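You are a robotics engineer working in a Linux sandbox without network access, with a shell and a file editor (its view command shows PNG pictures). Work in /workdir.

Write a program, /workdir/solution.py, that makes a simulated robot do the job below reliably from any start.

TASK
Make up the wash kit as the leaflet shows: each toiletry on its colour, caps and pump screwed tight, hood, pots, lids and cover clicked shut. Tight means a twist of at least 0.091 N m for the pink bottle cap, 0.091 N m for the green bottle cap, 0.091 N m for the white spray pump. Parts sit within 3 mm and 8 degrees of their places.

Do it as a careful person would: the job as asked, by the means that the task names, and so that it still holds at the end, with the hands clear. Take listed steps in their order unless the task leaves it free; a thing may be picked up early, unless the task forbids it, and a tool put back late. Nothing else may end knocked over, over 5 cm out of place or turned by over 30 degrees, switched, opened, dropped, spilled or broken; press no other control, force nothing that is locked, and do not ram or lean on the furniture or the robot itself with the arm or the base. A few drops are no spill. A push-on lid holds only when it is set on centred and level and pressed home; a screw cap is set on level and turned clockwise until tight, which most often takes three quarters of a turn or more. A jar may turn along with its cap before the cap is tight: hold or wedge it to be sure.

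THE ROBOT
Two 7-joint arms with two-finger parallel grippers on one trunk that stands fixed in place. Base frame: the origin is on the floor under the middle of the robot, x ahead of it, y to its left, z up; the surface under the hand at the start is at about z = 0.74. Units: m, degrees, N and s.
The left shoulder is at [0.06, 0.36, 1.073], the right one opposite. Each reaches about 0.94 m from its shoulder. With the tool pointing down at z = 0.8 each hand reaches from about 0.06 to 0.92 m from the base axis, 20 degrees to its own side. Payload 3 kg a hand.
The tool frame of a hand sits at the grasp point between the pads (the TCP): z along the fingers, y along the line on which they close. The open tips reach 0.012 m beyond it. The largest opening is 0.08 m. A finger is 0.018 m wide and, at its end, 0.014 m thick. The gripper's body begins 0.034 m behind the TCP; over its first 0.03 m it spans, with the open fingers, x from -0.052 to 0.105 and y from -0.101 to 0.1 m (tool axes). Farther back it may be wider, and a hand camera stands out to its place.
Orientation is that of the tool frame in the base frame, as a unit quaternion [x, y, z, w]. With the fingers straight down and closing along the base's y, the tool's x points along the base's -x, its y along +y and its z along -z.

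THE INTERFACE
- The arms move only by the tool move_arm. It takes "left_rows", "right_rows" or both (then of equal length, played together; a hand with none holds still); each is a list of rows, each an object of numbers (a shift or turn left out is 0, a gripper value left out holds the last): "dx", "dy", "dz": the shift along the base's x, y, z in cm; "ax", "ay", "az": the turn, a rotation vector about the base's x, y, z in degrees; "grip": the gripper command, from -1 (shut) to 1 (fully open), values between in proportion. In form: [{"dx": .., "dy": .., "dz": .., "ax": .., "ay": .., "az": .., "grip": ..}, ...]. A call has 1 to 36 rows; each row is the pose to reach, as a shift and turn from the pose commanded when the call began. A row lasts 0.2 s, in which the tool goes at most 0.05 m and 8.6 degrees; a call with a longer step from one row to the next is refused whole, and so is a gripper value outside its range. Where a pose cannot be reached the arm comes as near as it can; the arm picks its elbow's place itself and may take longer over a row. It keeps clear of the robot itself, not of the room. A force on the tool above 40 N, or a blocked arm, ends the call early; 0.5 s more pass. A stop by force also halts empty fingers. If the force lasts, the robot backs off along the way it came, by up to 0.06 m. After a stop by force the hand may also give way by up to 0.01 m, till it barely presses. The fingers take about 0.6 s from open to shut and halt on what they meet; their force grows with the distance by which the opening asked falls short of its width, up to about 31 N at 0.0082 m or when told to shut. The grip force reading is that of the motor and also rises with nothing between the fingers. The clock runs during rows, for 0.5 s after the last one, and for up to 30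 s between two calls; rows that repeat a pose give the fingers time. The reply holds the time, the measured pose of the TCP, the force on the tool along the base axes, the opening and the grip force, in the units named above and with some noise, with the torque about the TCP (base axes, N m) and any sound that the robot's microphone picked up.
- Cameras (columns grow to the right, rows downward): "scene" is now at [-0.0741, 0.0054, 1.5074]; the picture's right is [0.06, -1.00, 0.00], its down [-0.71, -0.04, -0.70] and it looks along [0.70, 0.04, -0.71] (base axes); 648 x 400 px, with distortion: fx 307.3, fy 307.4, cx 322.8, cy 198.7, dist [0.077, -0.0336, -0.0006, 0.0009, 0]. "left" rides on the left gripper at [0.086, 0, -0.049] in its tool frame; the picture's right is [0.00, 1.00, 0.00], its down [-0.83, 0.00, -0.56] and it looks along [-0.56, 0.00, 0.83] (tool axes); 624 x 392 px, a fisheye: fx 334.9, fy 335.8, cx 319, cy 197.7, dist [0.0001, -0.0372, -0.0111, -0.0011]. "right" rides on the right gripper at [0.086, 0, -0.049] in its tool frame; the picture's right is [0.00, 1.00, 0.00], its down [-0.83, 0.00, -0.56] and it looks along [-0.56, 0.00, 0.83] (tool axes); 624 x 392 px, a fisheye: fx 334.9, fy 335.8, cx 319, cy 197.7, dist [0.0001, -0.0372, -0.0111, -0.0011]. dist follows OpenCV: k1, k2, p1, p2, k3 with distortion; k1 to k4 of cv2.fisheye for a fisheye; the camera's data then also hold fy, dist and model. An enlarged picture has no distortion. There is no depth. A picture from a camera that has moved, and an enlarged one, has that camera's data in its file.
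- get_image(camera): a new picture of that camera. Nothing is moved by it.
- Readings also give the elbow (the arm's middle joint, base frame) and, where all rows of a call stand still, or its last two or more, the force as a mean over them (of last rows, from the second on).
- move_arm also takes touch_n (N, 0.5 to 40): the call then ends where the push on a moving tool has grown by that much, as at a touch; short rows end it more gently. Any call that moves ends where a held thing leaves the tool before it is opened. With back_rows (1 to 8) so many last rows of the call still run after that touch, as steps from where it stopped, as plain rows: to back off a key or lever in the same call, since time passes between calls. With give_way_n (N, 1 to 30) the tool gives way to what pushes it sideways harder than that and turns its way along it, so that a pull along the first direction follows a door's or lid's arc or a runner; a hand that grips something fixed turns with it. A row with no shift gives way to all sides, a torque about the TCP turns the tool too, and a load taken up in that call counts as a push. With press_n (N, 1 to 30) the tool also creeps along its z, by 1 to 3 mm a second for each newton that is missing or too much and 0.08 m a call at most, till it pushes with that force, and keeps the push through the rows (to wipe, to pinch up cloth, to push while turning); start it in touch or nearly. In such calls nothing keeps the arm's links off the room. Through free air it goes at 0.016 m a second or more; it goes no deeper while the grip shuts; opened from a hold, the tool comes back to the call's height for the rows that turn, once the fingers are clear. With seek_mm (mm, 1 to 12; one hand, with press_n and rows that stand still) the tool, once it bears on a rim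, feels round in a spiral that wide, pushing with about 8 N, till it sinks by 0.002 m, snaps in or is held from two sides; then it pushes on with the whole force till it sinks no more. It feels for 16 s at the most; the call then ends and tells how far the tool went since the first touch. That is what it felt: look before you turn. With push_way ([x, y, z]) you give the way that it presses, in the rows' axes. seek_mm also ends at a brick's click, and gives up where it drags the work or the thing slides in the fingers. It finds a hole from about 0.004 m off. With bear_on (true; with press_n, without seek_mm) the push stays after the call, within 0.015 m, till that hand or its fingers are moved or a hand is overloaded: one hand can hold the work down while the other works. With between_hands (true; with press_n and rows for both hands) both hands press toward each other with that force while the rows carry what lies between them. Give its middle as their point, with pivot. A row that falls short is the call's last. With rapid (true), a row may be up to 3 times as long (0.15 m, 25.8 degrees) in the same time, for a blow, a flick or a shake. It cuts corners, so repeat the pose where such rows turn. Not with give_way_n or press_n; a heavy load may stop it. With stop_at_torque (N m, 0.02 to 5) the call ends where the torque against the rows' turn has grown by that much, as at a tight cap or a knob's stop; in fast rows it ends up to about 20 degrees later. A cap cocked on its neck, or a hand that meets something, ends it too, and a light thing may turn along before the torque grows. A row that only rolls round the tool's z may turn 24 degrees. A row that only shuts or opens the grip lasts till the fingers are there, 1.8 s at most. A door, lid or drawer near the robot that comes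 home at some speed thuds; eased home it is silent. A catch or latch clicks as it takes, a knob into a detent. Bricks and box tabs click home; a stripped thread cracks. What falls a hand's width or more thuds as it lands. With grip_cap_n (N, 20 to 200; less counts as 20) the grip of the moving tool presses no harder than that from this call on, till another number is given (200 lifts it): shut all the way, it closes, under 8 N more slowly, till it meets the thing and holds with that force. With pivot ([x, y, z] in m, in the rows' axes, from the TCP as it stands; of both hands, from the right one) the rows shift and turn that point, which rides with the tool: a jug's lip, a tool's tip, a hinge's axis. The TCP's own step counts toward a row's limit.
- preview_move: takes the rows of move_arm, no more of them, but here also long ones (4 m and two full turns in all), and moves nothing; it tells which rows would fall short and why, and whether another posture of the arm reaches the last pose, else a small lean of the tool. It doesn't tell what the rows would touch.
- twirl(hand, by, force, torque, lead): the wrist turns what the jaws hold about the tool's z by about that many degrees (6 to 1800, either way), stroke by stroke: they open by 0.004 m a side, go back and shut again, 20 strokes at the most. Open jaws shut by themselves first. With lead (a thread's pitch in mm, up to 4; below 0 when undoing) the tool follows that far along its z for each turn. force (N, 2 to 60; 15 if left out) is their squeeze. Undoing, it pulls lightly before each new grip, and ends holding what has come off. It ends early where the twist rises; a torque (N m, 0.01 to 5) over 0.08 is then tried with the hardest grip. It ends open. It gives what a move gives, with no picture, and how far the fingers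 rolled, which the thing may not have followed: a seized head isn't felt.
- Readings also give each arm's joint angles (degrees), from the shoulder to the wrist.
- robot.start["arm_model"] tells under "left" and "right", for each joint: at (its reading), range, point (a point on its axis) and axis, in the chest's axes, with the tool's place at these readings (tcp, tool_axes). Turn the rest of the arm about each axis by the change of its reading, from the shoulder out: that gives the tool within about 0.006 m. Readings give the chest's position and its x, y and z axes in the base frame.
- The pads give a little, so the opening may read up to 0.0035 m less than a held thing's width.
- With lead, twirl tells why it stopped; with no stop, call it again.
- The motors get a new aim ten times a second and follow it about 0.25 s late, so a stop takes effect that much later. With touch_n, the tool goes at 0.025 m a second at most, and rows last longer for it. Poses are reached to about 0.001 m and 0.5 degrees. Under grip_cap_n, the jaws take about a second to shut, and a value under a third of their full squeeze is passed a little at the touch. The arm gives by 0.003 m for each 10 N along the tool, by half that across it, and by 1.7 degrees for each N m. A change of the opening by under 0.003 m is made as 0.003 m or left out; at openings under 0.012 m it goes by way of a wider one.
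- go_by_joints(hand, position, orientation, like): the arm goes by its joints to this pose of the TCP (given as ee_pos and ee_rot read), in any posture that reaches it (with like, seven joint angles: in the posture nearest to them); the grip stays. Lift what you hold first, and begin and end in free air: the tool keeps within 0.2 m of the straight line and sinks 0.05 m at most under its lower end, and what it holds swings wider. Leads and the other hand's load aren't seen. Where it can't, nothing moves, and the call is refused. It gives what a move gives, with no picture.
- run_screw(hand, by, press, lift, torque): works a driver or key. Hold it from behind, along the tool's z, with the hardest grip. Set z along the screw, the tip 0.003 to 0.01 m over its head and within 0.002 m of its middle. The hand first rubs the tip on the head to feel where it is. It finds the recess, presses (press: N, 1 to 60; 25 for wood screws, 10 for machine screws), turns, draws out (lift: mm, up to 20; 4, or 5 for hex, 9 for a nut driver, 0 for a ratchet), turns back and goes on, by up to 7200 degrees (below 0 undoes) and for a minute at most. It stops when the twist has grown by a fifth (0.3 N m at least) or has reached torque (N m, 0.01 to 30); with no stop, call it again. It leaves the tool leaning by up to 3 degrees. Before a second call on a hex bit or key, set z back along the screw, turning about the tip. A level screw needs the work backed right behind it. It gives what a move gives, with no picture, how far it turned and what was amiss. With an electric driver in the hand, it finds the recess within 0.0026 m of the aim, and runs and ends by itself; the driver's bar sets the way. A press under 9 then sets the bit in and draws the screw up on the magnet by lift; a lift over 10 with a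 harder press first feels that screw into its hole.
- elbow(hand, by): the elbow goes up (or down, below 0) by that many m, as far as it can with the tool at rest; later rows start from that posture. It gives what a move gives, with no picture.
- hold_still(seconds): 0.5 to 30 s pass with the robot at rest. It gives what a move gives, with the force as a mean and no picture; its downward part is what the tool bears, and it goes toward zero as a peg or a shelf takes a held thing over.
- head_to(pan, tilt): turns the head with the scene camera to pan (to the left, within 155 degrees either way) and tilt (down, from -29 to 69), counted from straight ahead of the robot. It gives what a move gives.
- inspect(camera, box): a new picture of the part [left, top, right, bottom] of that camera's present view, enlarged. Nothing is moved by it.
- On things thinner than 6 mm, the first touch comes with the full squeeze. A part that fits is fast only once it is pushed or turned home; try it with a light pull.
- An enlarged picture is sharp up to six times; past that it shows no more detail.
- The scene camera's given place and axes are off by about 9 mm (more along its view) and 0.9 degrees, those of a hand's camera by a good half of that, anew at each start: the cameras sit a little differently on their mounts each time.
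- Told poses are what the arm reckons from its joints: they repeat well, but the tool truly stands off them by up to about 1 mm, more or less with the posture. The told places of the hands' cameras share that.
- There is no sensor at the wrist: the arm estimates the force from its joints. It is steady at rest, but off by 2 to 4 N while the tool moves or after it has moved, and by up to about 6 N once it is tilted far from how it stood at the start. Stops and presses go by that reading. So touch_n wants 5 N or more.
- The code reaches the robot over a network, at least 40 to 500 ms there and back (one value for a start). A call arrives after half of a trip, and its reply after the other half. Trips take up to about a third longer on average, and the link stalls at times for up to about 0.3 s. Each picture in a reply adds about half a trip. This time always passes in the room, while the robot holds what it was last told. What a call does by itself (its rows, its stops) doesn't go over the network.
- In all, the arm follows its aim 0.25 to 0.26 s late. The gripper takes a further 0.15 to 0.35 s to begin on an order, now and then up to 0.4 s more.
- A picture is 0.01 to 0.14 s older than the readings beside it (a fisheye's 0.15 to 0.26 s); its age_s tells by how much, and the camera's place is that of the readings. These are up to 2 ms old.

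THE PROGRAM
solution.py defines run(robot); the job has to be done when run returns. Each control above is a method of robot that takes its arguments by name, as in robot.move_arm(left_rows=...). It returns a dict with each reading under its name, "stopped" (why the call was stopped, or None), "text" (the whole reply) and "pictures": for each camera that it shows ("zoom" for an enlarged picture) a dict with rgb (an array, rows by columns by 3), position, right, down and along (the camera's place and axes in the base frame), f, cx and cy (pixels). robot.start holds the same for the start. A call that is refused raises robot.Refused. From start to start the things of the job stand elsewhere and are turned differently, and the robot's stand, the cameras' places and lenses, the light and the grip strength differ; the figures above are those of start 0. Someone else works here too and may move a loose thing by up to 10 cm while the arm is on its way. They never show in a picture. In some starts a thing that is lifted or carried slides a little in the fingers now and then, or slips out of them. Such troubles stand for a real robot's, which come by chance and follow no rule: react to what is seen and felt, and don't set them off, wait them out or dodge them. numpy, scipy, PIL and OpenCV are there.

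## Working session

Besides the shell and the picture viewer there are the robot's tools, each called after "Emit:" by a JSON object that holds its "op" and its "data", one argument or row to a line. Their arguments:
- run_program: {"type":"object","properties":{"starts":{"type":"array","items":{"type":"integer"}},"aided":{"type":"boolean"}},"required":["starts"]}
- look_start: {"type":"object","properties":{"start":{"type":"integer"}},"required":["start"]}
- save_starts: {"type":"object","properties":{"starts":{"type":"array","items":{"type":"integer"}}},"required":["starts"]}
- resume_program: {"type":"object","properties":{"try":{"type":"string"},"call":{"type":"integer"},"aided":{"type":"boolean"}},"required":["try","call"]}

Start 0 reads:
time_s: 0.0
left_ee_pos: [0.4558, 0.2687, 1.0701]
left_ee_rot: [-0.001, 1.0, 0.0, 0.0]
left_wrist_force: [0.0, 0.0, 0.0]
left_wrist_torque: [0.0, 0.0, 0.0]
left_gripper_width: 0.0801
left_gripper_force: 0.0
left_joint angles: [5.3, -24.8, 7.2, 144.2, 3.5, 60.6, 10.2]
left_elbow: [0.0009, 0.3551, 1.3941]
right_ee_pos: [0.6174, -0.2651, 1.0355]
right_ee_rot: [-0.001, 1.0, 0.0, 0.0]
right_wrist_force: [0.0, 0.0, 0.0]
right_wrist_torque: [0.0, 0.0, 0.0]
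right_gripper_width: 0.0801
right_gripper_force: 0.1
right_joint angles: [4.9, 5.0, 4.8, 117.6, -0.5, 57.4, 9.9]
right_elbow: [0.169, -0.3441, 1.381]
chest position: [0.0002, 0.0001, 1.0731]
chest axes: [[1.0, 0.0, 0.0], [0.0, 1.0, 0.0], [0.0, 0.0, 1.0]]
head pan, tilt: [3.5, 45.4]
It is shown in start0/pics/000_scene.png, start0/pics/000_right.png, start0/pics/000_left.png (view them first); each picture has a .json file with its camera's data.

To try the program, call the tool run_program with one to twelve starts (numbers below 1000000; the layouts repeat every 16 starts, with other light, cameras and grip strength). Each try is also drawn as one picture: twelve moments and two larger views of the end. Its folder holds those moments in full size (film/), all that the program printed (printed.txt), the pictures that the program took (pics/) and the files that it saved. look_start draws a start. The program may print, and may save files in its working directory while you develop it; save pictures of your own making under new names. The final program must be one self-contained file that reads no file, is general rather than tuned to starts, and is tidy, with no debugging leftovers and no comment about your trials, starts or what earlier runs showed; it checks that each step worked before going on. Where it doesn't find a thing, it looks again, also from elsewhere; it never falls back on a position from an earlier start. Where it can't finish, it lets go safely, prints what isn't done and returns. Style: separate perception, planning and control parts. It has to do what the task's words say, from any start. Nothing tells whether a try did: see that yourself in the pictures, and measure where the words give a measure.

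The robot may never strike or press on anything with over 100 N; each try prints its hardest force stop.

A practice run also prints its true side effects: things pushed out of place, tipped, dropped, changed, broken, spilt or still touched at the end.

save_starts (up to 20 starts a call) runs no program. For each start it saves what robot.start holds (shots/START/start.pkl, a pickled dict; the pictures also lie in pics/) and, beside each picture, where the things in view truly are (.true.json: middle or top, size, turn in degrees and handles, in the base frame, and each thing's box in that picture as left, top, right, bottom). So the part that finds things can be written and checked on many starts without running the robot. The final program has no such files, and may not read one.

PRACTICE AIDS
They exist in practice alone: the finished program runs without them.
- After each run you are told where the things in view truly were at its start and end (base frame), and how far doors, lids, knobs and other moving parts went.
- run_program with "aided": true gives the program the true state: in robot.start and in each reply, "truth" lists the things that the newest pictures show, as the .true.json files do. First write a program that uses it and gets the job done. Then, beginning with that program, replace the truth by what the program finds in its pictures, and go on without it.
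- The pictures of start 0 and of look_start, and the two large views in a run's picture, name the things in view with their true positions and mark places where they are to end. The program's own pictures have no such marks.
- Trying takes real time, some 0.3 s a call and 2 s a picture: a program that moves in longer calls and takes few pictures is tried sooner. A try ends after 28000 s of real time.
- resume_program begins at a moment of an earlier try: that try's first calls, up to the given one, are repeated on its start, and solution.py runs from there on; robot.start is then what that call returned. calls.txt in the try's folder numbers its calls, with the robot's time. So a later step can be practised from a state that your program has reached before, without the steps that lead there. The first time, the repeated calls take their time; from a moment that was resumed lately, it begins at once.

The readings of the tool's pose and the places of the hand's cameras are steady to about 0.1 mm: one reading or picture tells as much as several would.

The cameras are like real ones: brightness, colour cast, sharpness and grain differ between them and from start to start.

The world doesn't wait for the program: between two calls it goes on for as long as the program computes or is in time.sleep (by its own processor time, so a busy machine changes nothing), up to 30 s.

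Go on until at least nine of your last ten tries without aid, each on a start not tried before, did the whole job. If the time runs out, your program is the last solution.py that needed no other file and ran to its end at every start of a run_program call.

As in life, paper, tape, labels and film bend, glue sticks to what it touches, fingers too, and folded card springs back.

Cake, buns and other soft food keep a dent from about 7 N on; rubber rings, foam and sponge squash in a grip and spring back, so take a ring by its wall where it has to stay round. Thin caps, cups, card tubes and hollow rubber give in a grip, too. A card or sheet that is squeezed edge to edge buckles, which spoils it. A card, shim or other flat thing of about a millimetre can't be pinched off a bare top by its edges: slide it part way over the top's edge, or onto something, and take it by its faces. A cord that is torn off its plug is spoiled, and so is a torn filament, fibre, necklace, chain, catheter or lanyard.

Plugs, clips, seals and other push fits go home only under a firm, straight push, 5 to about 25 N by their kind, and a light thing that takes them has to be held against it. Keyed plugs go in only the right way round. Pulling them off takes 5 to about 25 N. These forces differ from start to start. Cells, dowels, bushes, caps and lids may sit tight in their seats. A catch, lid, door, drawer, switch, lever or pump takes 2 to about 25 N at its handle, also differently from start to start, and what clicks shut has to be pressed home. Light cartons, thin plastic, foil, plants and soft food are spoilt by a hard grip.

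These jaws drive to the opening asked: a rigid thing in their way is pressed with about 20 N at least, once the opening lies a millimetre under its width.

```bash
cd /workdir; ls -laR . | head -50; cat start0/pics/*.json; nproc; free -g; python3 -c "import cv2, scipy, numpy; print(cv2.__version__, scipy.__version__, numpy.__version__)"; pip list 2>/dev/null
```

```text
.:
total 16
drwxr-xr-x  4 agent agent 4096 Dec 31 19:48 .
drwxr-xr-x 22 root  root  4096 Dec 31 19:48 ..
drwxr-xr-x  2 agent agent 4096 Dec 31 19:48 pics
drwxr-xr-x  3 agent agent 4096 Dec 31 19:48 start0

./pics:
total 8
drwxr-xr-x 2 agent agent 4096 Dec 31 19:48 .
drwxr-xr-x 4 agent agent 4096 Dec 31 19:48 ..

./start0:
total 12
drwxr-xr-x 3 agent agent 4096 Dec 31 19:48 .
drwxr-xr-x 4 agent agent 4096 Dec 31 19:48 ..
drwxr-xr-x 2 agent agent 4096 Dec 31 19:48 pics

./start0/pics:
total 1072
drwxr-xr-x 2 agent agent   4096 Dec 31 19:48 .
drwxr-xr-x 3 agent agent   4096 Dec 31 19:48 ..
-rw-r--r-- 1 agent agent    273 Jan  1  1970 000_left.json
-rw-r--r-- 1 agent agent 346860 Jan  1  1970 000_left.png
-rw-r--r-- 1 agent agent    273 Jan  1  1970 000_right.json
-rw-r--r-- 1 agent agent 378311 Jan  1  1970 000_right.png
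-rw-r--r-- 1 agent agent    276 Jan  1  1970 000_scene.json
-rw-r--r-- 1 agent agent 345111 Jan  1  1970 000_scene.png
{"position": [0.3694, 0.2681, 1.1184], "right": [-0.002, 1.0, -0.0002], "down": [0.8281, 0.0018, 0.5606], "along": [0.5606, 0.0009, -0.8281], "f": 334.9, "cx": 319.0, "cy": 197.7, "fy": 335.8, "dist": [0.0001, -0.0372, -0.0111, -0.0011], "model": "fisheye", "age_s": 0.184}{"position": [0.5314, -0.2649, 1.0836], "right": [-0.0016, 1.0, 0.0004], "down": [0.8285, 0.0011, 0.5601], "along": [0.5601, 0.0013, -0.8285], "f": 334.9, "cx": 319.0, "cy": 197.7, "fy": 335.8, "dist": [0.0001, -0.0372, -0.0111, -0.0011], "model": "fisheye", "age_s": 0.23}{"position": [-0.0741, 0.0054, 1.5074], "right": [0.0605, -0.9982, 0.0], "down": [-0.7102, -0.043, -0.7027], "along": [0.7014, 0.0425, -0.7115], "f": 307.3, "cx": 322.8, "cy": 198.7, "fy": 307.4, "dist": [0.077, -0.0336, -0.0006, 0.0009, 0], "model": "radial", "age_s": 0.051}2
               total        used        free      shared  buff/cache   available
Mem:               3           0           3           0           0           3
Swap:              0           0           0
4.12.0 1.16.1 2.3.5
```

View /workdir/start0/pics/000_scene.png

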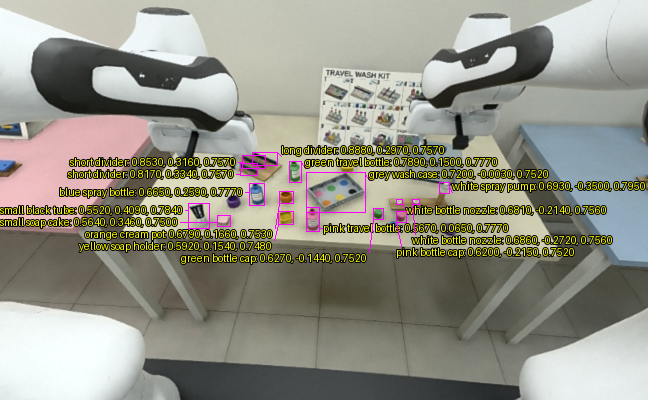

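View /workdir/start0/pics/000_right.png

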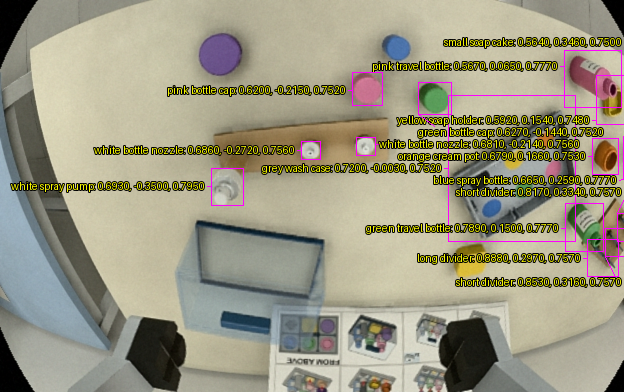

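View /workdir/start0/pics/000_left.png

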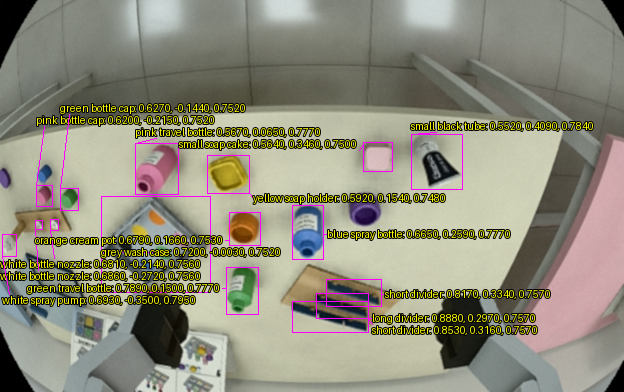

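Emit:
{"op": "save_starts", "data": {
  "starts": [0,1,2,3,4,5,6,7,8,9,10,11,12,13,14,15]
}}

```text
shots/0: start.pkl, pics/000_scene.true.json, pics/000_right.true.json, pics/000_left.true.json
shots/1: start.pkl, pics/000_scene.true.json, pics/000_right.true.json, pics/000_left.true.json
shots/2: start.pkl, pics/000_scene.true.json, pics/000_right.true.json, pics/000_left.true.json
shots/3: start.pkl, pics/000_scene.true.json, pics/000_right.true.json, pics/000_left.true.json
shots/4: start.pkl, pics/000_scene.true.json, pics/000_right.true.json, pics/000_left.true.json
shots/5: start.pkl, pics/000_scene.true.json, pics/000_right.true.json, pics/000_left.true.json
shots/6: start.pkl, pics/000_scene.true.json, pics/000_right.true.json, pics/000_left.true.json
shots/7: start.pkl, pics/000_scene.true.json, pics/000_right.true.json, pics/000_left.true.json
shots/8: start.pkl, pics/000_scene.true.json, pics/000_right.true.json, pics/000_left.true.json
shots/9: start.pkl, pics/000_scene.true.json, pics/000_right.true.json, pics/000_left.true.json
shots/10: start.pkl, pics/000_scene.true.json, pics/000_right.true.json, pics/000_left.true.json
shots/11: start.pkl, pics/000_scene.true.json, pics/000_right.true.json, pics/000_left.true.json
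shots/12: start.pkl, pics/000_scene.true.json, pics/000_right.true.json, pics/000_left.true.json
shots/13: start.pkl, pics/000_scene.true.json, pics/000_right.true.json, pics/000_left.true.json
shots/14: start.pkl, pics/000_scene.true.json, pics/000_right.true.json, pics/000_left.true.json
shots/15: start.pkl, pics/000_scene.true.json, pics/000_right.true.json, pics/000_left.true.json
```

```bash
cd /workdir; cat > solution.py <<'EOF'
import numpy as np
from PIL import Image
def run(robot):
    print(robot.start.keys())
    print(robot.start['text'])
    print(robot.start.get('truth'))
    print(robot.start['arm_model'])
    r = robot.inspect(camera="scene", box=[315,60,435,150])
    print(r['text'])
    print({k:v for k,v in r['pictures']['zoom'].items() if k!='rgb'}, r['pictures']['zoom']['rgb'].shape)
    r = robot.inspect(camera="scene", box=[180,140,320,240])
    r = robot.inspect(camera="scene", box=[300,140,480,240])
EOF
```

```text
(no output)
```

Emit:
{"op": "run_program", "data": {
  "starts": [0],
  "aided": true
}}

```text
start 0: the program ran to its end; ended at 2 s after 3 calls; force stops 0; side effects: none; picture: runs/002_start0/film.png
truly, at the start (base frame, m): grey wash case middle [0.72, -0.003, 0.752], turned -55.0 degrees; long divider middle [0.888, 0.297, 0.757], turned -117.0 degrees; short divider middle [0.853, 0.316, 0.757], turned -117.0 degrees; short divider middle [0.817, 0.334, 0.757], turned -117.0 degrees; pink travel bottle middle [0.567, 0.065, 0.777], turned -73.0 degrees; white bottle nozzle middle [0.681, -0.214, 0.756], turned -85.0 degrees; green travel bottle middle [0.789, 0.15, 0.777], turned -55.0 degrees; white bottle nozzle middle [0.686, -0.272, 0.756], turned -85.0 degrees; blue spray bottle middle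 [0.665, 0.259, 0.777], turned -74.0 degrees; orange cream pot middle [0.679, 0.166, 0.753], turned -98.0 degrees; yellow soap holder middle [0.592, 0.154, 0.748], turned -71.0 degrees; small soap cake middle [0.564, 0.346, 0.75], turned -91.0 degrees; small black tube middle [0.552, 0.409, 0.784], turned -63.0 degrees; pink bottle cap middle [0.62, -0.215, 0.752], turned -86.0 degrees; green bottle cap middle [0.627, -0.144, 0.752], turned -59.0 degrees; white spray pump middle [0.693, -0.35, 0.795], turned -85.0 degrees
truly, at the end (base frame, m): grey wash case middle [0.72, -0.003, 0.752], turned -55.0 degrees; long divider middle [0.888, 0.297, 0.757], turned -117.0 degrees; short divider middle [0.853, 0.316, 0.757], turned -117.0 degrees; short divider middle [0.817, 0.334, 0.757], turned -117.0 degrees; pink travel bottle middle [0.567, 0.065, 0.777], turned -73.0 degrees; white bottle nozzle middle [0.681, -0.214, 0.756], turned -85.0 degrees; green travel bottle middle [0.789, 0.15, 0.777], turned -55.0 degrees; white bottle nozzle middle [0.686, -0.272, 0.756], turned -85.0 degrees; blue spray bottle middle [0.665, 0.259, 0.777], turned -74.0 degrees; orange cream pot middle [0.679, 0.166, 0.753], turned -98.0 degrees; yellow soap holder middle [0.592, 0.154, 0.748], turned -71.0 degrees; small soap cake middle [0.564, 0.346, 0.75], turned -91.0 degrees; small black tube middle [0.552, 0.409, 0.784], turned -63.0 degrees; pink bottle cap middle [0.62, -0.215, 0.752], turned -86.0 degrees; green bottle cap middle [0.627, -0.144, 0.752], turned -59.0 degrees; white spray pump middle [0.693, -0.35, 0.795], turned -85.0 degrees
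mall soap cake', 'centre': [0.564, 0.346, 0.75], 'size': [0.033, 0.033, 0.021], 'yaw': -91.0, 'tilt': 0, 'foot_top_z': [0.74, 0.761]}, {'name': 'small black tube', 'centre': [0.552, 0.409, 0.784], 'size': [0.038, 0.033, 0.089], 'yaw': -63.0, 'tilt': 0, 'foot_top_z': [0.74, 0.829]}, {'name': 'pink bottle cap', 'centre': [0.62, -0.215, 0.752], 'size': [0.027, 0.027, 0.023], 'yaw': -86.0, 'tilt': 0, 'foot_top_z': [0.74, 0.763]}, {'name': 'green bottle cap', 'centre': [0.627, -0.144, 0.752], 'size': [0.027, 0.027, 0.023], 'yaw': -59.0, 'tilt': 0, 'foot_top_z': [0.74, 0.763]}, {'name': 'white spray pump', 'centre': [0.693, -0.35, 0.795], 'size': [0.027, 0.027, 0.087], 'yaw': -85.0, 'tilt': 0, 'foot_top_z': [0.752, 0.839]}]
{'left': {'at': [5.28, -24.84, 7.21, 144.15, 3.49, 60.57, 10.21], 'range': [[-164.0, 164.0], [-99.0, 99.0], [-164.0, 164.0], [6.0, 174.0], [-164.0, 164.0], [-33.0, 179.0], [-209.0, 119.0]], 'point': [[0.06, 0.36, 0.0], [0.06, 0.36, 0.0], [-0.0722, 0.3722, 0.2868], [0.0008, 0.3551, 0.3211], [0.369, 0.2843, 0.2042], [0.369, 0.2843, 0.2042], [0.4556, 0.2688, 0.0971]], 'axis': [[0.0, 0.0, -1.0], [0.0921, 0.9958, 0.0], [0.4183, -0.0387, -0.9075], [0.2047, 0.9774, 0.0527], [-0.8574, 0.1531, 0.4914], [0.1755, 0.9845, -0.0004], [0.0001, 0.0004, 1.0]], 'slides': [False, False, False, False, False, False, False], 'tcp': [0.4556, 0.2687, -0.0029], 'tool_axes': [[-1.0, -0.0018, 0.0001], [-0.0018, 1.0, -0.0004], [-0.0001, -0.0004, -1.0]]}, 'right': {'at': [4.93, 5.05, 4.84, 117.65, -0.48, 57.35, 9.94], 'range': [[-164.0, 164.0], [-99.0, 99.0], [-164.0, 164.0], [6.0, 174.0], [-164.0, 164.0], [-33.0, 179.0], [-209.0, 119.0]], 'point': [[0.06, -0.36, 0.0], [0.06, -0.36, 0.0], [0.0877, -0.3576, 0.3148], [0.1687, -0.3436, 0.3075], [0.531, -0.2803, 0.1696], [0.531, -0.2803, 0.1696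], [0.6176, -0.265, 0.0626]], 'axis': [[0.0, 0.0, 1.0], [-0.086, 0.9963, 0.0], [0.0877, 0.0076, 0.9961], [-0.1694, 0.9855, 0.0074], [0.8289, 0.1466, -0.5399], [-0.1739, 0.9848, 0.0004], [-0.0006, 0.0003, -1.0]], 'slides': [False, False, False, False, False, False, False], 'tcp': [0.6175, -0.265, -0.0374], 'tool_axes': [[-1.0, -0.0013, 0.0006], [-0.0013, 1.0, 0.0003], [-0.0006, 0.0003, -1.0]]}}
4.49 times; it has an f, cx and cy of its own
{'position': array([-0.0741,  0.0054,  1.5074]), 'right': array([ 0.0605, -0.9982,  0.    ]), 'down': array([-0.7102, -0.043 , -0.7027]), 'along': array([ 0.7014,  0.0425, -0.7115]), 'f': 1380.9, 'cx': 92.3, 'cy': 613.9, 'age_s': 0.041} (398, 648, 3)
```

```bash
cd /workdir; ls runs/002_start0 runs/002_start0/*/; head -c 3000 runs/002_start0/printed.txt; echo; python3 -c "
import json
for c in ['scene','left','right']:
    d=json.load(open(f'shots/0/pics/000_{c}.true.json'))
    print(c, type(d))
    for x in (d if isinstance(d,list) else d.items()): print(x)
    break
"
```

```text
runs/002_start0:
calls.txt
film
film.png
pics
printed.txt
solution.py

runs/002_start0/film/:
00_0s.png
01_0s.png
02_0s.png
03_0s.png
04_0s.png
05_0s.png
06_2s.png
07_2s.png
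08_2s.png
09_2s.png
10_2s.png
11_2s.png

runs/002_start0/pics/:
000_left.json
000_left.png
000_right.json
000_right.png
000_scene.json
000_scene.png
001_zoom.json
001_zoom.png
002_zoom.json
002_zoom.png
003_zoom.json
003_zoom.png
dict_keys(['stopped', 'text', 'time_s', 'left_ee_pos', 'left_ee_rot', 'left_wrist_force', 'left_wrist_torque', 'left_gripper_width', 'left_gripper_force', 'left_joint angles', 'left_elbow', 'right_ee_pos', 'right_ee_rot', 'right_wrist_force', 'right_wrist_torque', 'right_gripper_width', 'right_gripper_force', 'right_joint angles', 'right_elbow', 'chest position', 'chest axes', 'head pan, tilt', 'truth', 'pictures', 'arm_model'])
time_s: 0.0
left_ee_pos: [0.4558, 0.2687, 1.0701]
left_ee_rot: [-0.001, 1.0, 0.0, 0.0]
left_wrist_force: [0.0, 0.0, 0.0]
left_wrist_torque: [0.0, 0.0, 0.0]
left_gripper_width: 0.0801
left_gripper_force: 0.0
left_joint angles: [5.3, -24.8, 7.2, 144.2, 3.5, 60.6, 10.2]
left_elbow: [0.0009, 0.3551, 1.3941]
right_ee_pos: [0.6174, -0.2651, 1.0355]
right_ee_rot: [-0.001, 1.0, 0.0, 0.0]
right_wrist_force: [0.0, 0.0, 0.0]
right_wrist_torque: [0.0, 0.0, 0.0]
right_gripper_width: 0.0801
right_gripper_force: 0.1
right_joint angles: [4.9, 5.0, 4.8, 117.6, -0.5, 57.4, 9.9]
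right_elbow: [0.169, -0.3441, 1.381]
chest position: [0.0002, 0.0001, 1.0731]
chest axes: [[1.0, 0.0, 0.0], [0.0, 1.0, 0.0], [0.0, 0.0, 1.0]]
head pan, tilt: [3.5, 45.4]
[{'name': 'grey wash case', 'centre': [0.72, -0.003, 0.752], 'size': [0.171, 0.117, 0.024], 'yaw': -55.0, 'tilt': 0, 'foot_top_z': [0.74, 0.764]}, {'name': 'long divider', 'centre': [0.888, 0.297, 0.757], 'size': [0.157, 0.004, 0.019], 'yaw': -117.0, 'tilt': 0, 'foot_top_z': [0.748, 0.767]}, {'name': 'short divider', 'centre': [0.853, 0.316, 0.757], 'size': [0.103, 0.004, 0.019], 'yaw': -117.0, 'tilt': 0, 'foot_top_z': [0.748, 0.767]}, {'name': 'short divider', 'centre': [0.817, 0.334, 0.757], 'size': [0.103, 0.004, 0.019], 'yaw': -117.0, 'tilt': 0, 'foot_top_z': [0.748, 0.767]}, {'name': 'pink travel bottle', 'centre': [0.567, 0.065, 0.777], 'size': [0.04, 0.04, 0.075], 'yaw': -73.0, 'tilt': 0, 'foot_top_z': [0.74, 0.815]}, {'name': 'white bottle nozzle', 'centre': [0.681, -0.214, 0.756], 'size': [0.02, 0.02, 0.016], 'yaw': -85.0, 'tilt': 0, 'foot_top_z': [0.748, 0.764]}, {'name': 'green travel bottle', 'centre': [0.789, 0.15, 0.777], 'size': [0.04, 0.04, 0.075], 'yaw': -55.0, 'tilt': 0, 'foot_top_z': [0.74, 0.815]}, {'name': 'white bottle nozzle', 'centre': [0.686, -0.272, 0.756], 'size': [0.02, 0.02, 0.016], 'yaw': -85.0, 'tilt': 0, 'foot_top_z': [0.748, 0.764]}, {'name': 'blue spray bottle', 'centre': [0.665, 0.259, 0.777], 'size': [0.04, 0.04, 0.075], 'yaw': -74.0, 'tilt': 0, 'foot_top_z': [0.74, 0.815]}, {'name': 'orange cream pot', 'centre': [0.679, 0.166, 0.753], 'size': [0.043, 0.043, 0.026], 'yaw': -98.0, 'tilt': 0, 'foot_top_z': [0.74, 0.766]}, {'name': 'yellow soap holder', 'centre': [0.592, 0.154, 0.748], 'size': [0.046, 0.046, 0.016], 'yaw': -71.0, 'tilt': 0, 'foot_top_z': [0.74, 0.756]}, {'name':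 'small soap cake', 'centre': [0.564, 0.346, 0.75], 'size': [0.033, 0.033, 0.021], 'yaw': -91.0, 'tilt': 0, 'foot_top_z': [0.74, 0.761]}, {'name': 'small black tube', 'centre': [0.552, 0.409, 
scene <class 'dict'>
('time_s', 0.0)
('things', [{'name': 'grey wash case', 'centre': [0.72, -0.003, 0.752], 'size': [0.171, 0.117, 0.024], 'yaw': -55.0, 'tilt': 0, 'foot_top_z': [0.74, 0.764], 'box': [306, 172, 365, 212]}, {'name': 'long divider', 'centre': [0.888, 0.297, 0.757], 'size': [0.157, 0.004, 0.019], 'yaw': -117.0, 'tilt': 0, 'foot_top_z': [0.748, 0.767], 'box': [252, 152, 277, 165]}, {'name': 'short divider', 'centre': [0.853, 0.316, 0.757], 'size': [0.103, 0.004, 0.019], 'yaw': -117.0, 'tilt': 0, 'foot_top_z': [0.748, 0.767], 'box': [242, 155, 265, 168]}, {'name': 'short divider', 'centre': [0.817, 0.334, 0.757], 'size': [0.103, 0.004, 0.019], 'yaw': -117.0, 'tilt': 0, 'foot_top_z': [0.748, 0.767], 'box': [240, 163, 257, 175]}, {'name': 'pink travel bottle', 'centre': [0.567, 0.065, 0.777], 'size': [0.04, 0.04, 0.075], 'yaw': -73.0, 'tilt': 0, 'foot_top_z': [0.74, 0.815], 'box': [306, 207, 319, 231]}, {'name': 'white bottle nozzle', 'centre': [0.681, -0.214, 0.756], 'size': [0.02, 0.02, 0.016], 'yaw': -85.0, 'tilt': 0, 'foot_top_z': [0.748, 0.764], 'box': [396, 199, 402, 204]}, {'name': 'green travel bottle', 'centre': [0.789, 0.15, 0.777], 'size': [0.04, 0.04, 0.075], 'yaw': -55.0, 'tilt': 0, 'foot_top_z': [0.74, 0.815], 'box': [289, 161, 301, 182]}, {'name': 'white bottle nozzle', 'centre': [0.686, -0.272, 0.756], 'size': [0.02, 0.02, 0.016], 'yaw': -85.0, 'tilt': 0, 'foot_top_z': [0.748, 0.764], 'box': [412, 199, 419, 204]}, {'name': 'blue spray bottle', 'centre': [0.665, 0.259, 0.777], 'size': [0.04, 0.04, 0.075], 'yaw': -74.0, 'tilt': 0, 'foot_top_z': [0.74, 0.815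], 'box': [249, 183, 264, 205]}, {'name': 'orange cream pot', 'centre': [0.679, 0.166, 0.753], 'size': [0.043, 0.043, 0.026], 'yaw': -98.0, 'tilt': 0, 'foot_top_z': [0.74, 0.766], 'box': [279, 191, 293, 203]}, {'name': 'yellow soap holder', 'centre': [0.592, 0.154, 0.748], 'size': [0.046, 0.046, 0.016], 'yaw': -71.0, 'tilt': 0, 'foot_top_z': [0.74, 0.756], 'box': [278, 211, 293, 224]}, {'name': 'small soap cake', 'centre': [0.564, 0.346, 0.75], 'size': [0.033, 0.033, 0.021], 'yaw': -91.0, 'tilt': 0, 'foot_top_z': [0.74, 0.761], 'box': [217, 215, 230, 226]}, {'name': 'small black tube', 'centre': [0.552, 0.409, 0.784], 'size': [0.038, 0.033, 0.089], 'yaw': -63.0, 'tilt': 0, 'foot_top_z': [0.74, 0.829], 'box': [188, 203, 209, 228]}, {'name': 'pink bottle cap', 'centre': [0.62, -0.215, 0.752], 'size': [0.027, 0.027, 0.023], 'yaw': -86.0, 'tilt': 0, 'foot_top_z': [0.74, 0.763], 'box': [396, 211, 406, 222]}, {'name': 'green bottle cap', 'centre': [0.627, -0.144, 0.752], 'size': [0.027, 0.027, 0.023], 'yaw': -59.0, 'tilt': 0, 'foot_top_z': [0.74, 0.763], 'box': [373, 208, 383, 219]}, {'name': 'white spray pump', 'centre': [0.693, -0.35, 0.795], 'size': [0.027, 0.027, 0.087], 'yaw': -85.0, 'tilt': 0, 'foot_top_z': [0.752, 0.839], 'box': [439, 182, 449, 193]}])
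```

View /workdir/runs/002_start0/pics/001_zoom.png

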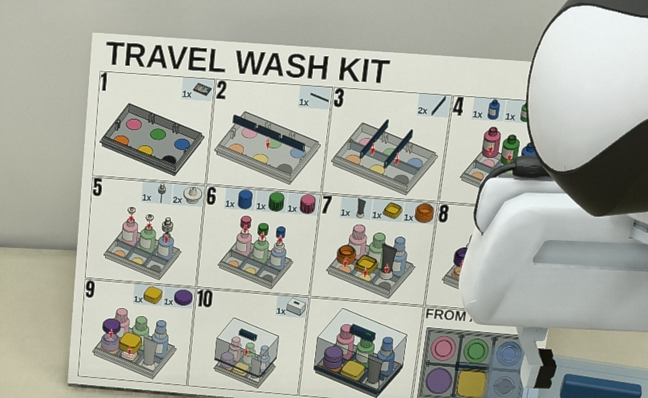

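View /workdir/runs/002_start0/pics/002_zoom.png

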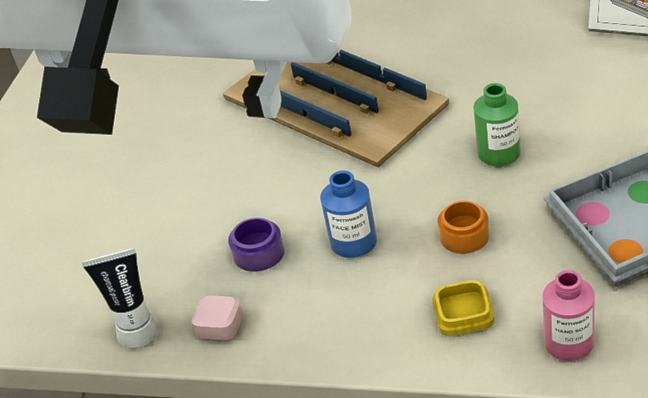

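View /workdir/runs/002_start0/pics/003_zoom.png

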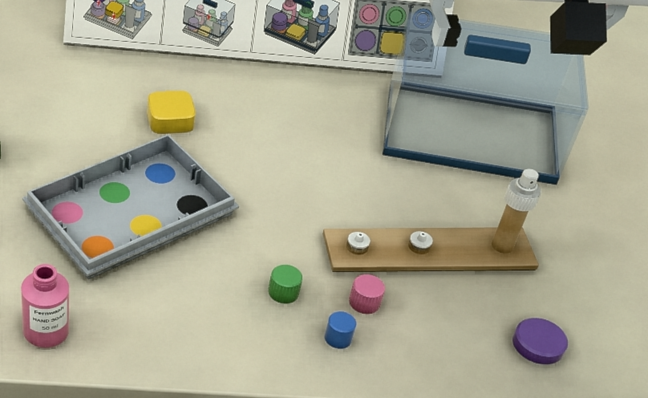

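```bash
cd /workdir; python3 - <<'EOF'
import pickle, json, numpy as np
from PIL import Image
ims=[]
for s in range(16):
    d=pickle.load(open(f'shots/{s}/start.pkl','rb'))
    im=Image.fromarray(d['pictures']['scene']['rgb'])
    ims.append(im.crop((130,40,530,290)))
    things={}
    for c in ['scene','left','right']:
        for t in json.load(open(f'shots/{s}/pics/000_{c}.true.json'))['things']:
            things[(t['name'],tuple(t['centre']))]=t
    print(s, d['head pan, tilt'], np.round(d['left_ee_pos'],2), np.round(d['right_ee_pos'],2), len(things), [ (t['centre'],t['yaw'],t['size']) for t in things.values() if 'case' in t['name']])
    if s in (1,2,3): print(sorted(set(k[0] for k in things)))
W=Image.new('RGB',(1600,1000))
for i,im in enumerate(ims): W.paste(im,((i%4)*400,(i//4)*250))
W.save('pics/all16.png')
EOF
```

```text
0 [3.5, 45.4] [0.46 0.27 1.07] [ 0.62 -0.27  1.04] 16 [([0.72, -0.003, 0.752], -55.0, [0.171, 0.117, 0.024])]
1 [3.3, 45.6] [0.59 0.31 1.06] [ 0.62 -0.31  1.08] 16 [([0.697, -0.019, 0.752], -86.0, [0.171, 0.117, 0.024])]
['blue spray bottle', 'green bottle cap', 'green travel bottle', 'grey wash case', 'long divider', 'orange cream pot', 'pink bottle cap', 'pink travel bottle', 'short divider', 'small black tube', 'small soap cake', 'white bottle nozzle', 'white spray pump', 'yellow soap holder']
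2 [0.5, 44.6] [0.44 0.75 0.99] [ 0.6  -0.27  0.98] 16 [([0.689, 0.006, 0.752], -99.0, [0.171, 0.117, 0.024])]
['blue spray bottle', 'green bottle cap', 'green travel bottle', 'grey wash case', 'long divider', 'orange cream pot', 'pink bottle cap', 'pink travel bottle', 'short divider', 'small black tube', 'small soap cake', 'white bottle nozzle', 'white spray pump', 'yellow soap holder']
3 [-2.7, 43.9] [0.58 0.33 0.99] [ 0.67 -0.17  0.99] 16 [([0.706, -0.019, 0.752], -95.0, [0.171, 0.117, 0.024])]
['blue spray bottle', 'green bottle cap', 'green travel bottle', 'grey wash case', 'long divider', 'orange cream pot', 'pink bottle cap', 'pink travel bottle', 'short divider', 'small black tube', 'small soap cake', 'white bottle nozzle', 'white spray pump', 'yellow soap holder']
4 [-0.5, 43.3] [0.6  0.26 1.08] [ 0.55 -0.16  1.01] 16 [([0.754, 0.012, 0.752], -81.0, [0.171, 0.117, 0.024])]
5 [0.4, 43.1] [0.55 0.32 1.  ] [ 0.55 -0.19  1.04] 16 [([0.754, 0.005, 0.752], -94.0, [0.171, 0.117, 0.024])]
6 [3.8, 45.3] [0.58 0.3  1.02] [ 0.63 -0.25  1.03] 16 [([0.756, -0.02, 0.752], -72.0, [0.171, 0.117, 0.024])]
7 [5.0, 46.9] [0.57 0.29 1.  ] [ 0.49 -0.2   1.01] 16 [([0.696, 0.001, 0.752], -109.0, [0.171, 0.117, 0.024])]
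8 [4.3, 44.9] [0.58 0.29 1.08] [ 0.59 -0.24  1.07] 16 [([0.698, 0.003, 0.752], -103.0, [0.171, 0.117, 0.024])]
9 [1.0, 43.8] [0.5  0.26 1.  ] [ 0.49 -0.24  1.06] 16 [([0.775, -0.003, 0.752], -63.0, [0.171, 0.117, 0.024])]
10 [5.7, 48.1] [0.47 0.26 1.04] [ 0.54 -0.23  1.07] 16 [([0.737, -0.017, 0.752], -88.0, [0.171, 0.117, 0.024])]
11 [-1.8, 44.8] [0.53 0.24 0.99] [ 0.52 -0.23  1.07] 16 [([0.721, 0.02, 0.752], -91.0, [0.171, 0.117, 0.024])]
12 [6.2, 47.6] [0.54 0.29 1.03] [ 0.61 -0.2   1.07] 16 [([0.737, -0.024, 0.752], -102.0, [0.171, 0.117, 0.024])]
13 [1.8, 44.4] [0.49 0.22 1.03] [ 0.61 -0.2   1.07] 16 [([0.742, -0.008, 0.752], -109.0, [0.171, 0.117, 0.024])]
14 [-0.3, 43.8] [0.43 0.75 0.98] [ 0.5  -0.18  1.07] 16 [([0.765, 0.016, 0.752], -88.0, [0.171, 0.117, 0.024])]
15 [3.1, 46.5] [0.59 0.26 0.98] [ 0.59 -0.26  1.02] 16 [([0.692, 0.013, 0.752], -96.0, [0.171, 0.117, 0.024])]
```

View /workdir/pics/all16.png

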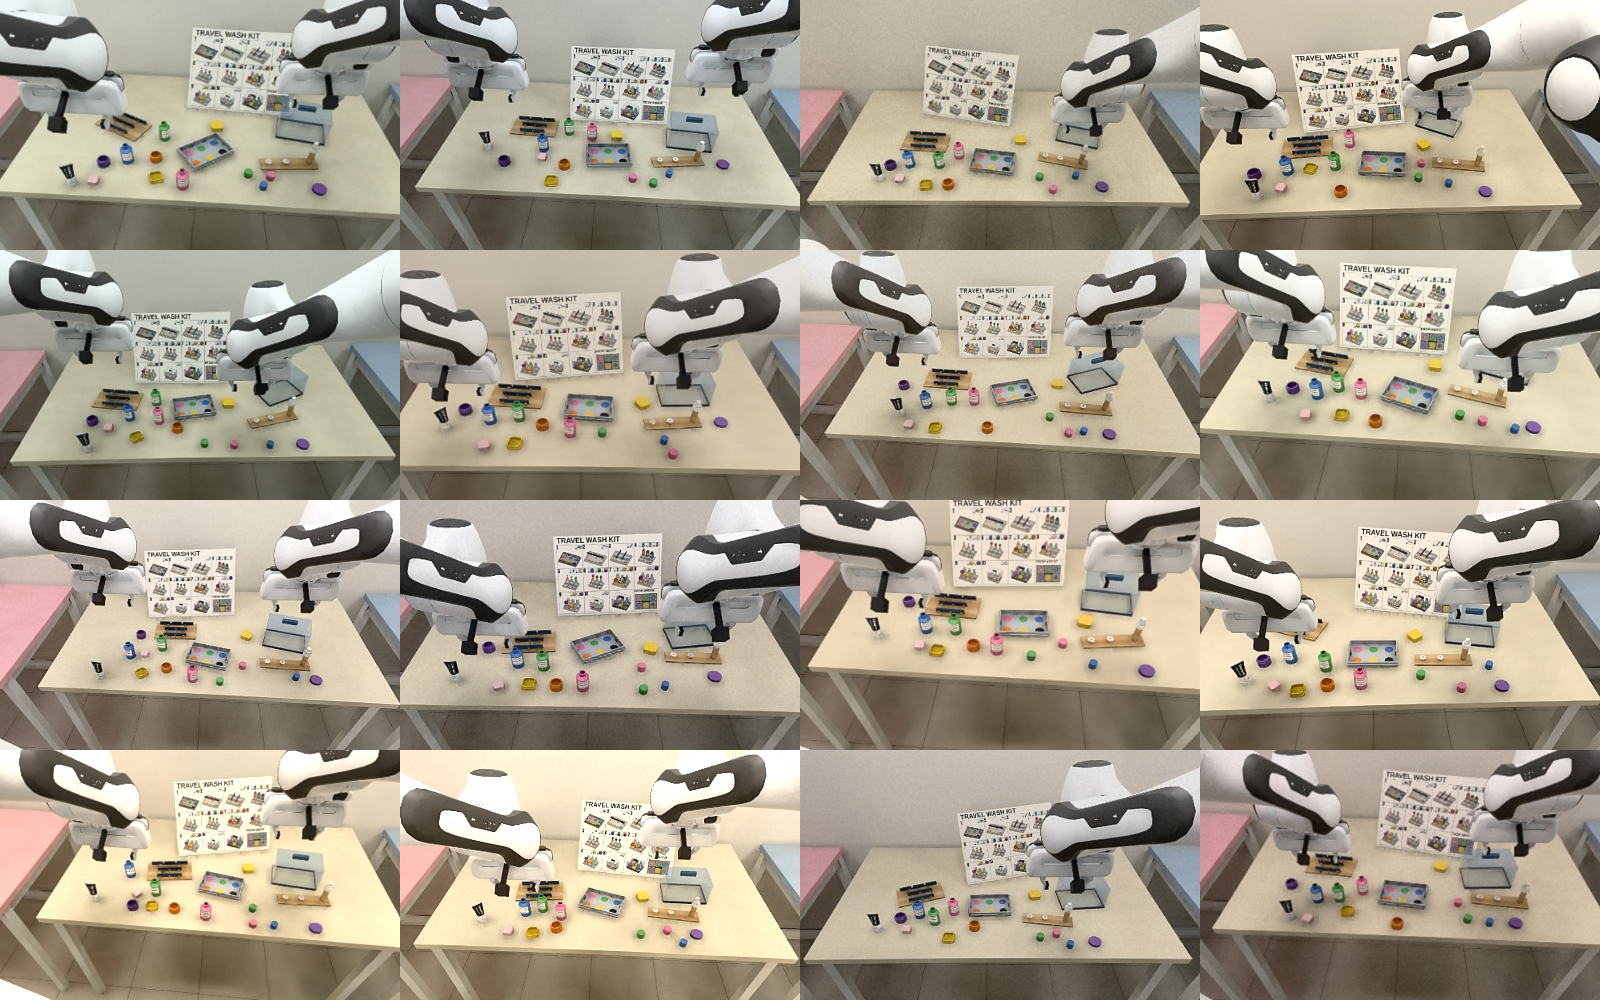

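```bash
cd /workdir; mkdir -p dev; cat > dev/lib0.py <<'EOF'
import numpy as np
from scipy.spatial.transform import Rotation as Rot
from PIL import Image
DOWN = np.array([[-1.,0,0],[0,1,0],[0,0,-1]])
def Rz(d): return Rot.from_euler('z',d,degrees=True).as_matrix()
def Ry(d): return Rot.from_euler('y',d,degrees=True).as_matrix()
def Rx(d): return Rot.from_euler('x',d,degrees=True).as_matrix()
class Arm:
    def __init__(s, robot, side):
        s.robot=robot; s.side=side
        s.p=np.array(robot.start[side+'_ee_pos'],float); s.R=Rot.from_quat(robot.start[side+'_ee_rot']).as_matrix()
    def go(s,p,R=None,grip=None,step=0.04,astep=8,**kw):
        p=np.array(p,float); R=s.R if R is None else R
        d=p-s.p; rv=Rot.from_matrix(R@s.R.T).as_rotvec(degrees=True)
        n=max(1,int(np.ceil(max(np.linalg.norm(d)/step,np.linalg.norm(rv)/astep))))
        rows=[]
        for i in range(1,n+1):
            f=i/n
            row=dict(dx=100*d[0]*f,dy=100*d[1]*f,dz=100*d[2]*f,ax=rv[0]*f,ay=rv[1]*f,az=rv[2]*f)
            if grip is not None: row['grip']=grip
            rows.append(row)
        r=s.robot.move_arm(**{s.side+'_rows':rows},**kw)
        s.p=p; s.R=R
        return r
EOF
cat dev/lib0.py > solution.py; cat >> solution.py <<'EOF'
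def run(robot):
    L=Arm(robot,'left'); R=Arm(robot,'right')
    r=R.go([0.70,-0.08,1.05],Ry(-25)@DOWN)
    print(r['text'], r.keys(), r['pictures'].keys())
    r=robot.get_image(camera='right')
    print(r['text'], r.keys())
EOF
```

```text
(no output)
```

Emit:
{"op": "run_program", "data": {
  "starts": [1]
}}

```text
start 1: the program ran to its end; ended at 3 s after 2 calls; force stops 0; side effects: none; picture: runs/003_start1/film.png
truly, at the start (base frame, m): grey wash case middle [0.697, -0.019, 0.752], turned -86.0 degrees; long divider middle [0.896, 0.296, 0.757], turned -93.0 degrees; short divider middle [0.856, 0.298, 0.757], turned -93.0 degrees; short divider middle [0.816, 0.3, 0.757], turned -93.0 degrees; pink travel bottle middle [0.802, 0.049, 0.777], turned -90.0 degrees; white bottle nozzle middle [0.677, -0.212, 0.756], turned -84.0 degrees; green travel bottle middle [0.831, 0.147, 0.777], turned -74.0 degrees; white bottle nozzle middle [0.684, -0.269, 0.756], turned -84.0 degrees; blue spray bottle middle [0.726, 0.236, 0.777], turned -83.0 degrees; orange cream pot middle [0.636, 0.144, 0.753], turned -81.0 degrees; yellow soap holder middle [0.558, 0.181, 0.748], turned -90.0 degrees; small soap cake middle [0.67, 0.232, 0.75], turned -96.0 degrees; small black tube middle [0.715, 0.45, 0.784], turned -74.0 degrees; pink bottle cap middle [0.585, -0.107, 0.752], turned -128.0 degrees; green bottle cap middle [0.566, -0.177, 0.752], turned -75.0 degrees; white spray pump middle [0.692, -0.347, 0.795], turned -84.0 degrees
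truly, at the end (base frame, m): grey wash case middle [0.697, -0.019, 0.752], turned -86.0 degrees; long divider middle [0.896, 0.296, 0.757], turned -93.0 degrees; short divider middle [0.856, 0.298, 0.757], turned -93.0 degrees; short divider middle [0.816, 0.3, 0.757], turned -93.0 degrees; pink travel bottle middle [0.802, 0.049, 0.777], turned -90.0 degrees; white bottle nozzle middle [0.677, -0.212, 0.756], turned -84.0 degrees; green travel bottle middle [0.831, 0.147, 0.777], turned -74.0 degrees; white bottle nozzle middle [0.684, -0.269, 0.756], turned -84.0 degrees; blue spray bottle middle [0.726, 0.236, 0.777], turned -83.0 degrees; orange cream pot middle [0.636, 0.144, 0.753], turned -81.0 degrees; yellow soap holder middle [0.558, 0.181, 0.748], turned -90.0 degrees; small soap cake middle [0.67, 0.232, 0.75], turned -96.0 degrees; small black tube middle [0.715, 0.45, 0.784], turned -74.0 degrees; pink bottle cap middle [0.585, -0.107, 0.752], turned -128.0 degrees; green bottle cap middle [0.566, -0.177, 0.752], turned -75.0 degrees; white spray pump middle [0.692, -0.347, 0.795], turned -84.0 degrees
time_s: 2.4
left_ee_pos: [0.5884, 0.3114, 1.0628]
left_ee_rot: [0.0, 1.0, 0.0, 0.0]
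left_wrist_force: [-0.1, -0.1, 0.3]
left_wrist_torque: [-0.01, 0.04, -0.04]
left_gripper_width: 0.08
left_gripper_force: 0.0
left_joint angles: [4.2, -2.3, 1.0, 122.6, 0.0, 59.7, 5.3]
left_elbow: [0.1291, 0.3529, 1.3919]
right_ee_pos: [0.7003, -0.0802, 1.0495]
right_ee_rot: [-0.001, 0.976, 0.001, 0.216]
right_wrist_force: [0.4, -0.7, 0.8]
right_wrist_torque: [-0.01, 0.16, 0.16]
right_gripper_width: 0.08
right_gripper_force: 0.0
right_joint angles: [20.4, 17.5, 4.7, 105.8, -20.1, 35.4, 38.8]
right_elbow: [0.2199, -0.2931, 1.35]
right joints allow a turn about the tool's z of: [120.0, -260.0]
chest position: [0.0, 0.0002, 1.0729]
chest axes: [[1.0, 0.0001, 0.0], [-0.0001, 1.0, 0.0], [0.0, 0.0, 1.0]]
head pan, tilt: [3.3, 45.6] dict_keys(['stopped', 'text', 'time_s', 'left_ee_pos', 'left_ee_rot', 'left_wrist_force', 'left_wrist_torque', 'left_gripper_width', 'left_gripper_force', 'left_joint angles', 'left_elbow', 'right_ee_pos', 'right_ee_rot', 'right_wrist_force', 'right_wrist_torque', 'right_gripper_width', 'right_gripper_force', 'right_joint angles', 'right_elbow', "right joints allow a turn about the tool's z of", 'chest position', 'chest axes', 'head pan, tilt', 'pictures']) dict_keys([])
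taken dict_keys(['stopped', 'text', 'taken', 'pictures'])
```

```bash
cd /workdir; ls runs/003_start1/pics; cat runs/003_start1/calls.txt
```

```text
000_left.json
000_left.png
000_right.json
000_right.png
000_scene.json
000_scene.png
002_right.json
002_right.png
1 2.4 s move_arm
2 2.6 s get_image
```

View /workdir/runs/003_start1/pics/001_right.png

```text
The path /workdir/runs/003_start1/pics/001_right.png does not exist. Please provide a valid path.
```

View /workdir/runs/003_start1/pics/002_right.png

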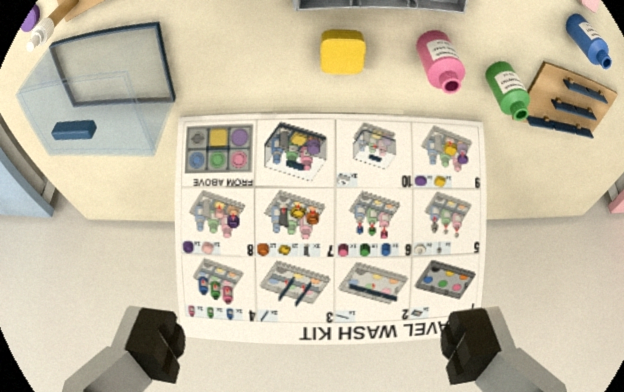

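```bash
cd /workdir; cat dev/lib0.py > solution.py; cat >> solution.py <<'EOF'
def run(robot):
    L=Arm(robot,'left'); R=Arm(robot,'right')
    r=R.go([0.70,-0.08,1.05],Ry(-25)@DOWN)
    for y in (250,183,116):
        for x in (407,333,256,178):
            r=robot.inspect(camera='right',box=[x-8,y-4,x+88,y+74])
    print(r['text'], r['pictures']['zoom']['rgb'].shape)
EOF
```

```text
(no output)
```

Emit:
{"op": "run_program", "data": {
  "starts": [1]
}}

```text
start 1: the program ran to its end; ended at 6 s after 13 calls; force stops 0; side effects: none; picture: runs/004_start1/film.png
truly, at the start (base frame, m): grey wash case middle [0.697, -0.019, 0.752], turned -86.0 degrees; long divider middle [0.896, 0.296, 0.757], turned -93.0 degrees; short divider middle [0.856, 0.298, 0.757], turned -93.0 degrees; short divider middle [0.816, 0.3, 0.757], turned -93.0 degrees; pink travel bottle middle [0.802, 0.049, 0.777], turned -90.0 degrees; white bottle nozzle middle [0.677, -0.212, 0.756], turned -84.0 degrees; green travel bottle middle [0.831, 0.147, 0.777], turned -74.0 degrees; white bottle nozzle middle [0.684, -0.269, 0.756], turned -84.0 degrees; blue spray bottle middle [0.726, 0.236, 0.777], turned -83.0 degrees; orange cream pot middle [0.636, 0.144, 0.753], turned -81.0 degrees; yellow soap holder middle [0.558, 0.181, 0.748], turned -90.0 degrees; small soap cake middle [0.67, 0.232, 0.75], turned -96.0 degrees; small black tube middle [0.715, 0.45, 0.784], turned -74.0 degrees; pink bottle cap middle [0.585, -0.107, 0.752], turned -128.0 degrees; green bottle cap middle [0.566, -0.177, 0.752], turned -75.0 degrees; white spray pump middle [0.692, -0.347, 0.795], turned -84.0 degrees
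truly, at the end (base frame, m): grey wash case middle [0.697, -0.019, 0.752], turned -86.0 degrees; long divider middle [0.896, 0.296, 0.757], turned -93.0 degrees; short divider middle [0.856, 0.298, 0.757], turned -93.0 degrees; short divider middle [0.816, 0.3, 0.757], turned -93.0 degrees; pink travel bottle middle [0.802, 0.049, 0.777], turned -90.0 degrees; white bottle nozzle middle [0.677, -0.212, 0.756], turned -84.0 degrees; green travel bottle middle [0.831, 0.147, 0.777], turned -74.0 degrees; white bottle nozzle middle [0.684, -0.269, 0.756], turned -84.0 degrees; blue spray bottle middle [0.726, 0.236, 0.777], turned -83.0 degrees; orange cream pot middle [0.636, 0.144, 0.753], turned -81.0 degrees; yellow soap holder middle [0.558, 0.181, 0.748], turned -90.0 degrees; small soap cake middle [0.67, 0.232, 0.75], turned -96.0 degrees; small black tube middle [0.715, 0.45, 0.784], turned -74.0 degrees; pink bottle cap middle [0.585, -0.107, 0.752], turned -128.0 degrees; green bottle cap middle [0.566, -0.177, 0.752], turned -75.0 degrees; white spray pump middle [0.692, -0.347, 0.795], turned -84.0 degrees
5.64 times; it has an f, cx and cy of its own (624, 624, 3)
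```

```bash
cd /workdir; python3 - <<'EOF'
from PIL import Image
import glob
fs=sorted(glob.glob('runs/004_start1/pics/*zoom.png'))
ims=[Image.open(f).rotate(180) for f in fs]
w,h=ims[0].size; print(w,h)
for k in range(2):
    W=Image.new('RGB',(3*w,2*h))
    for i in range(6): W.paste(ims[k*6+i],((i%3)*w,(i//3)*h))
    W.save(f'pics/leaf{k}.png')
EOF
```

```text
624 624
```

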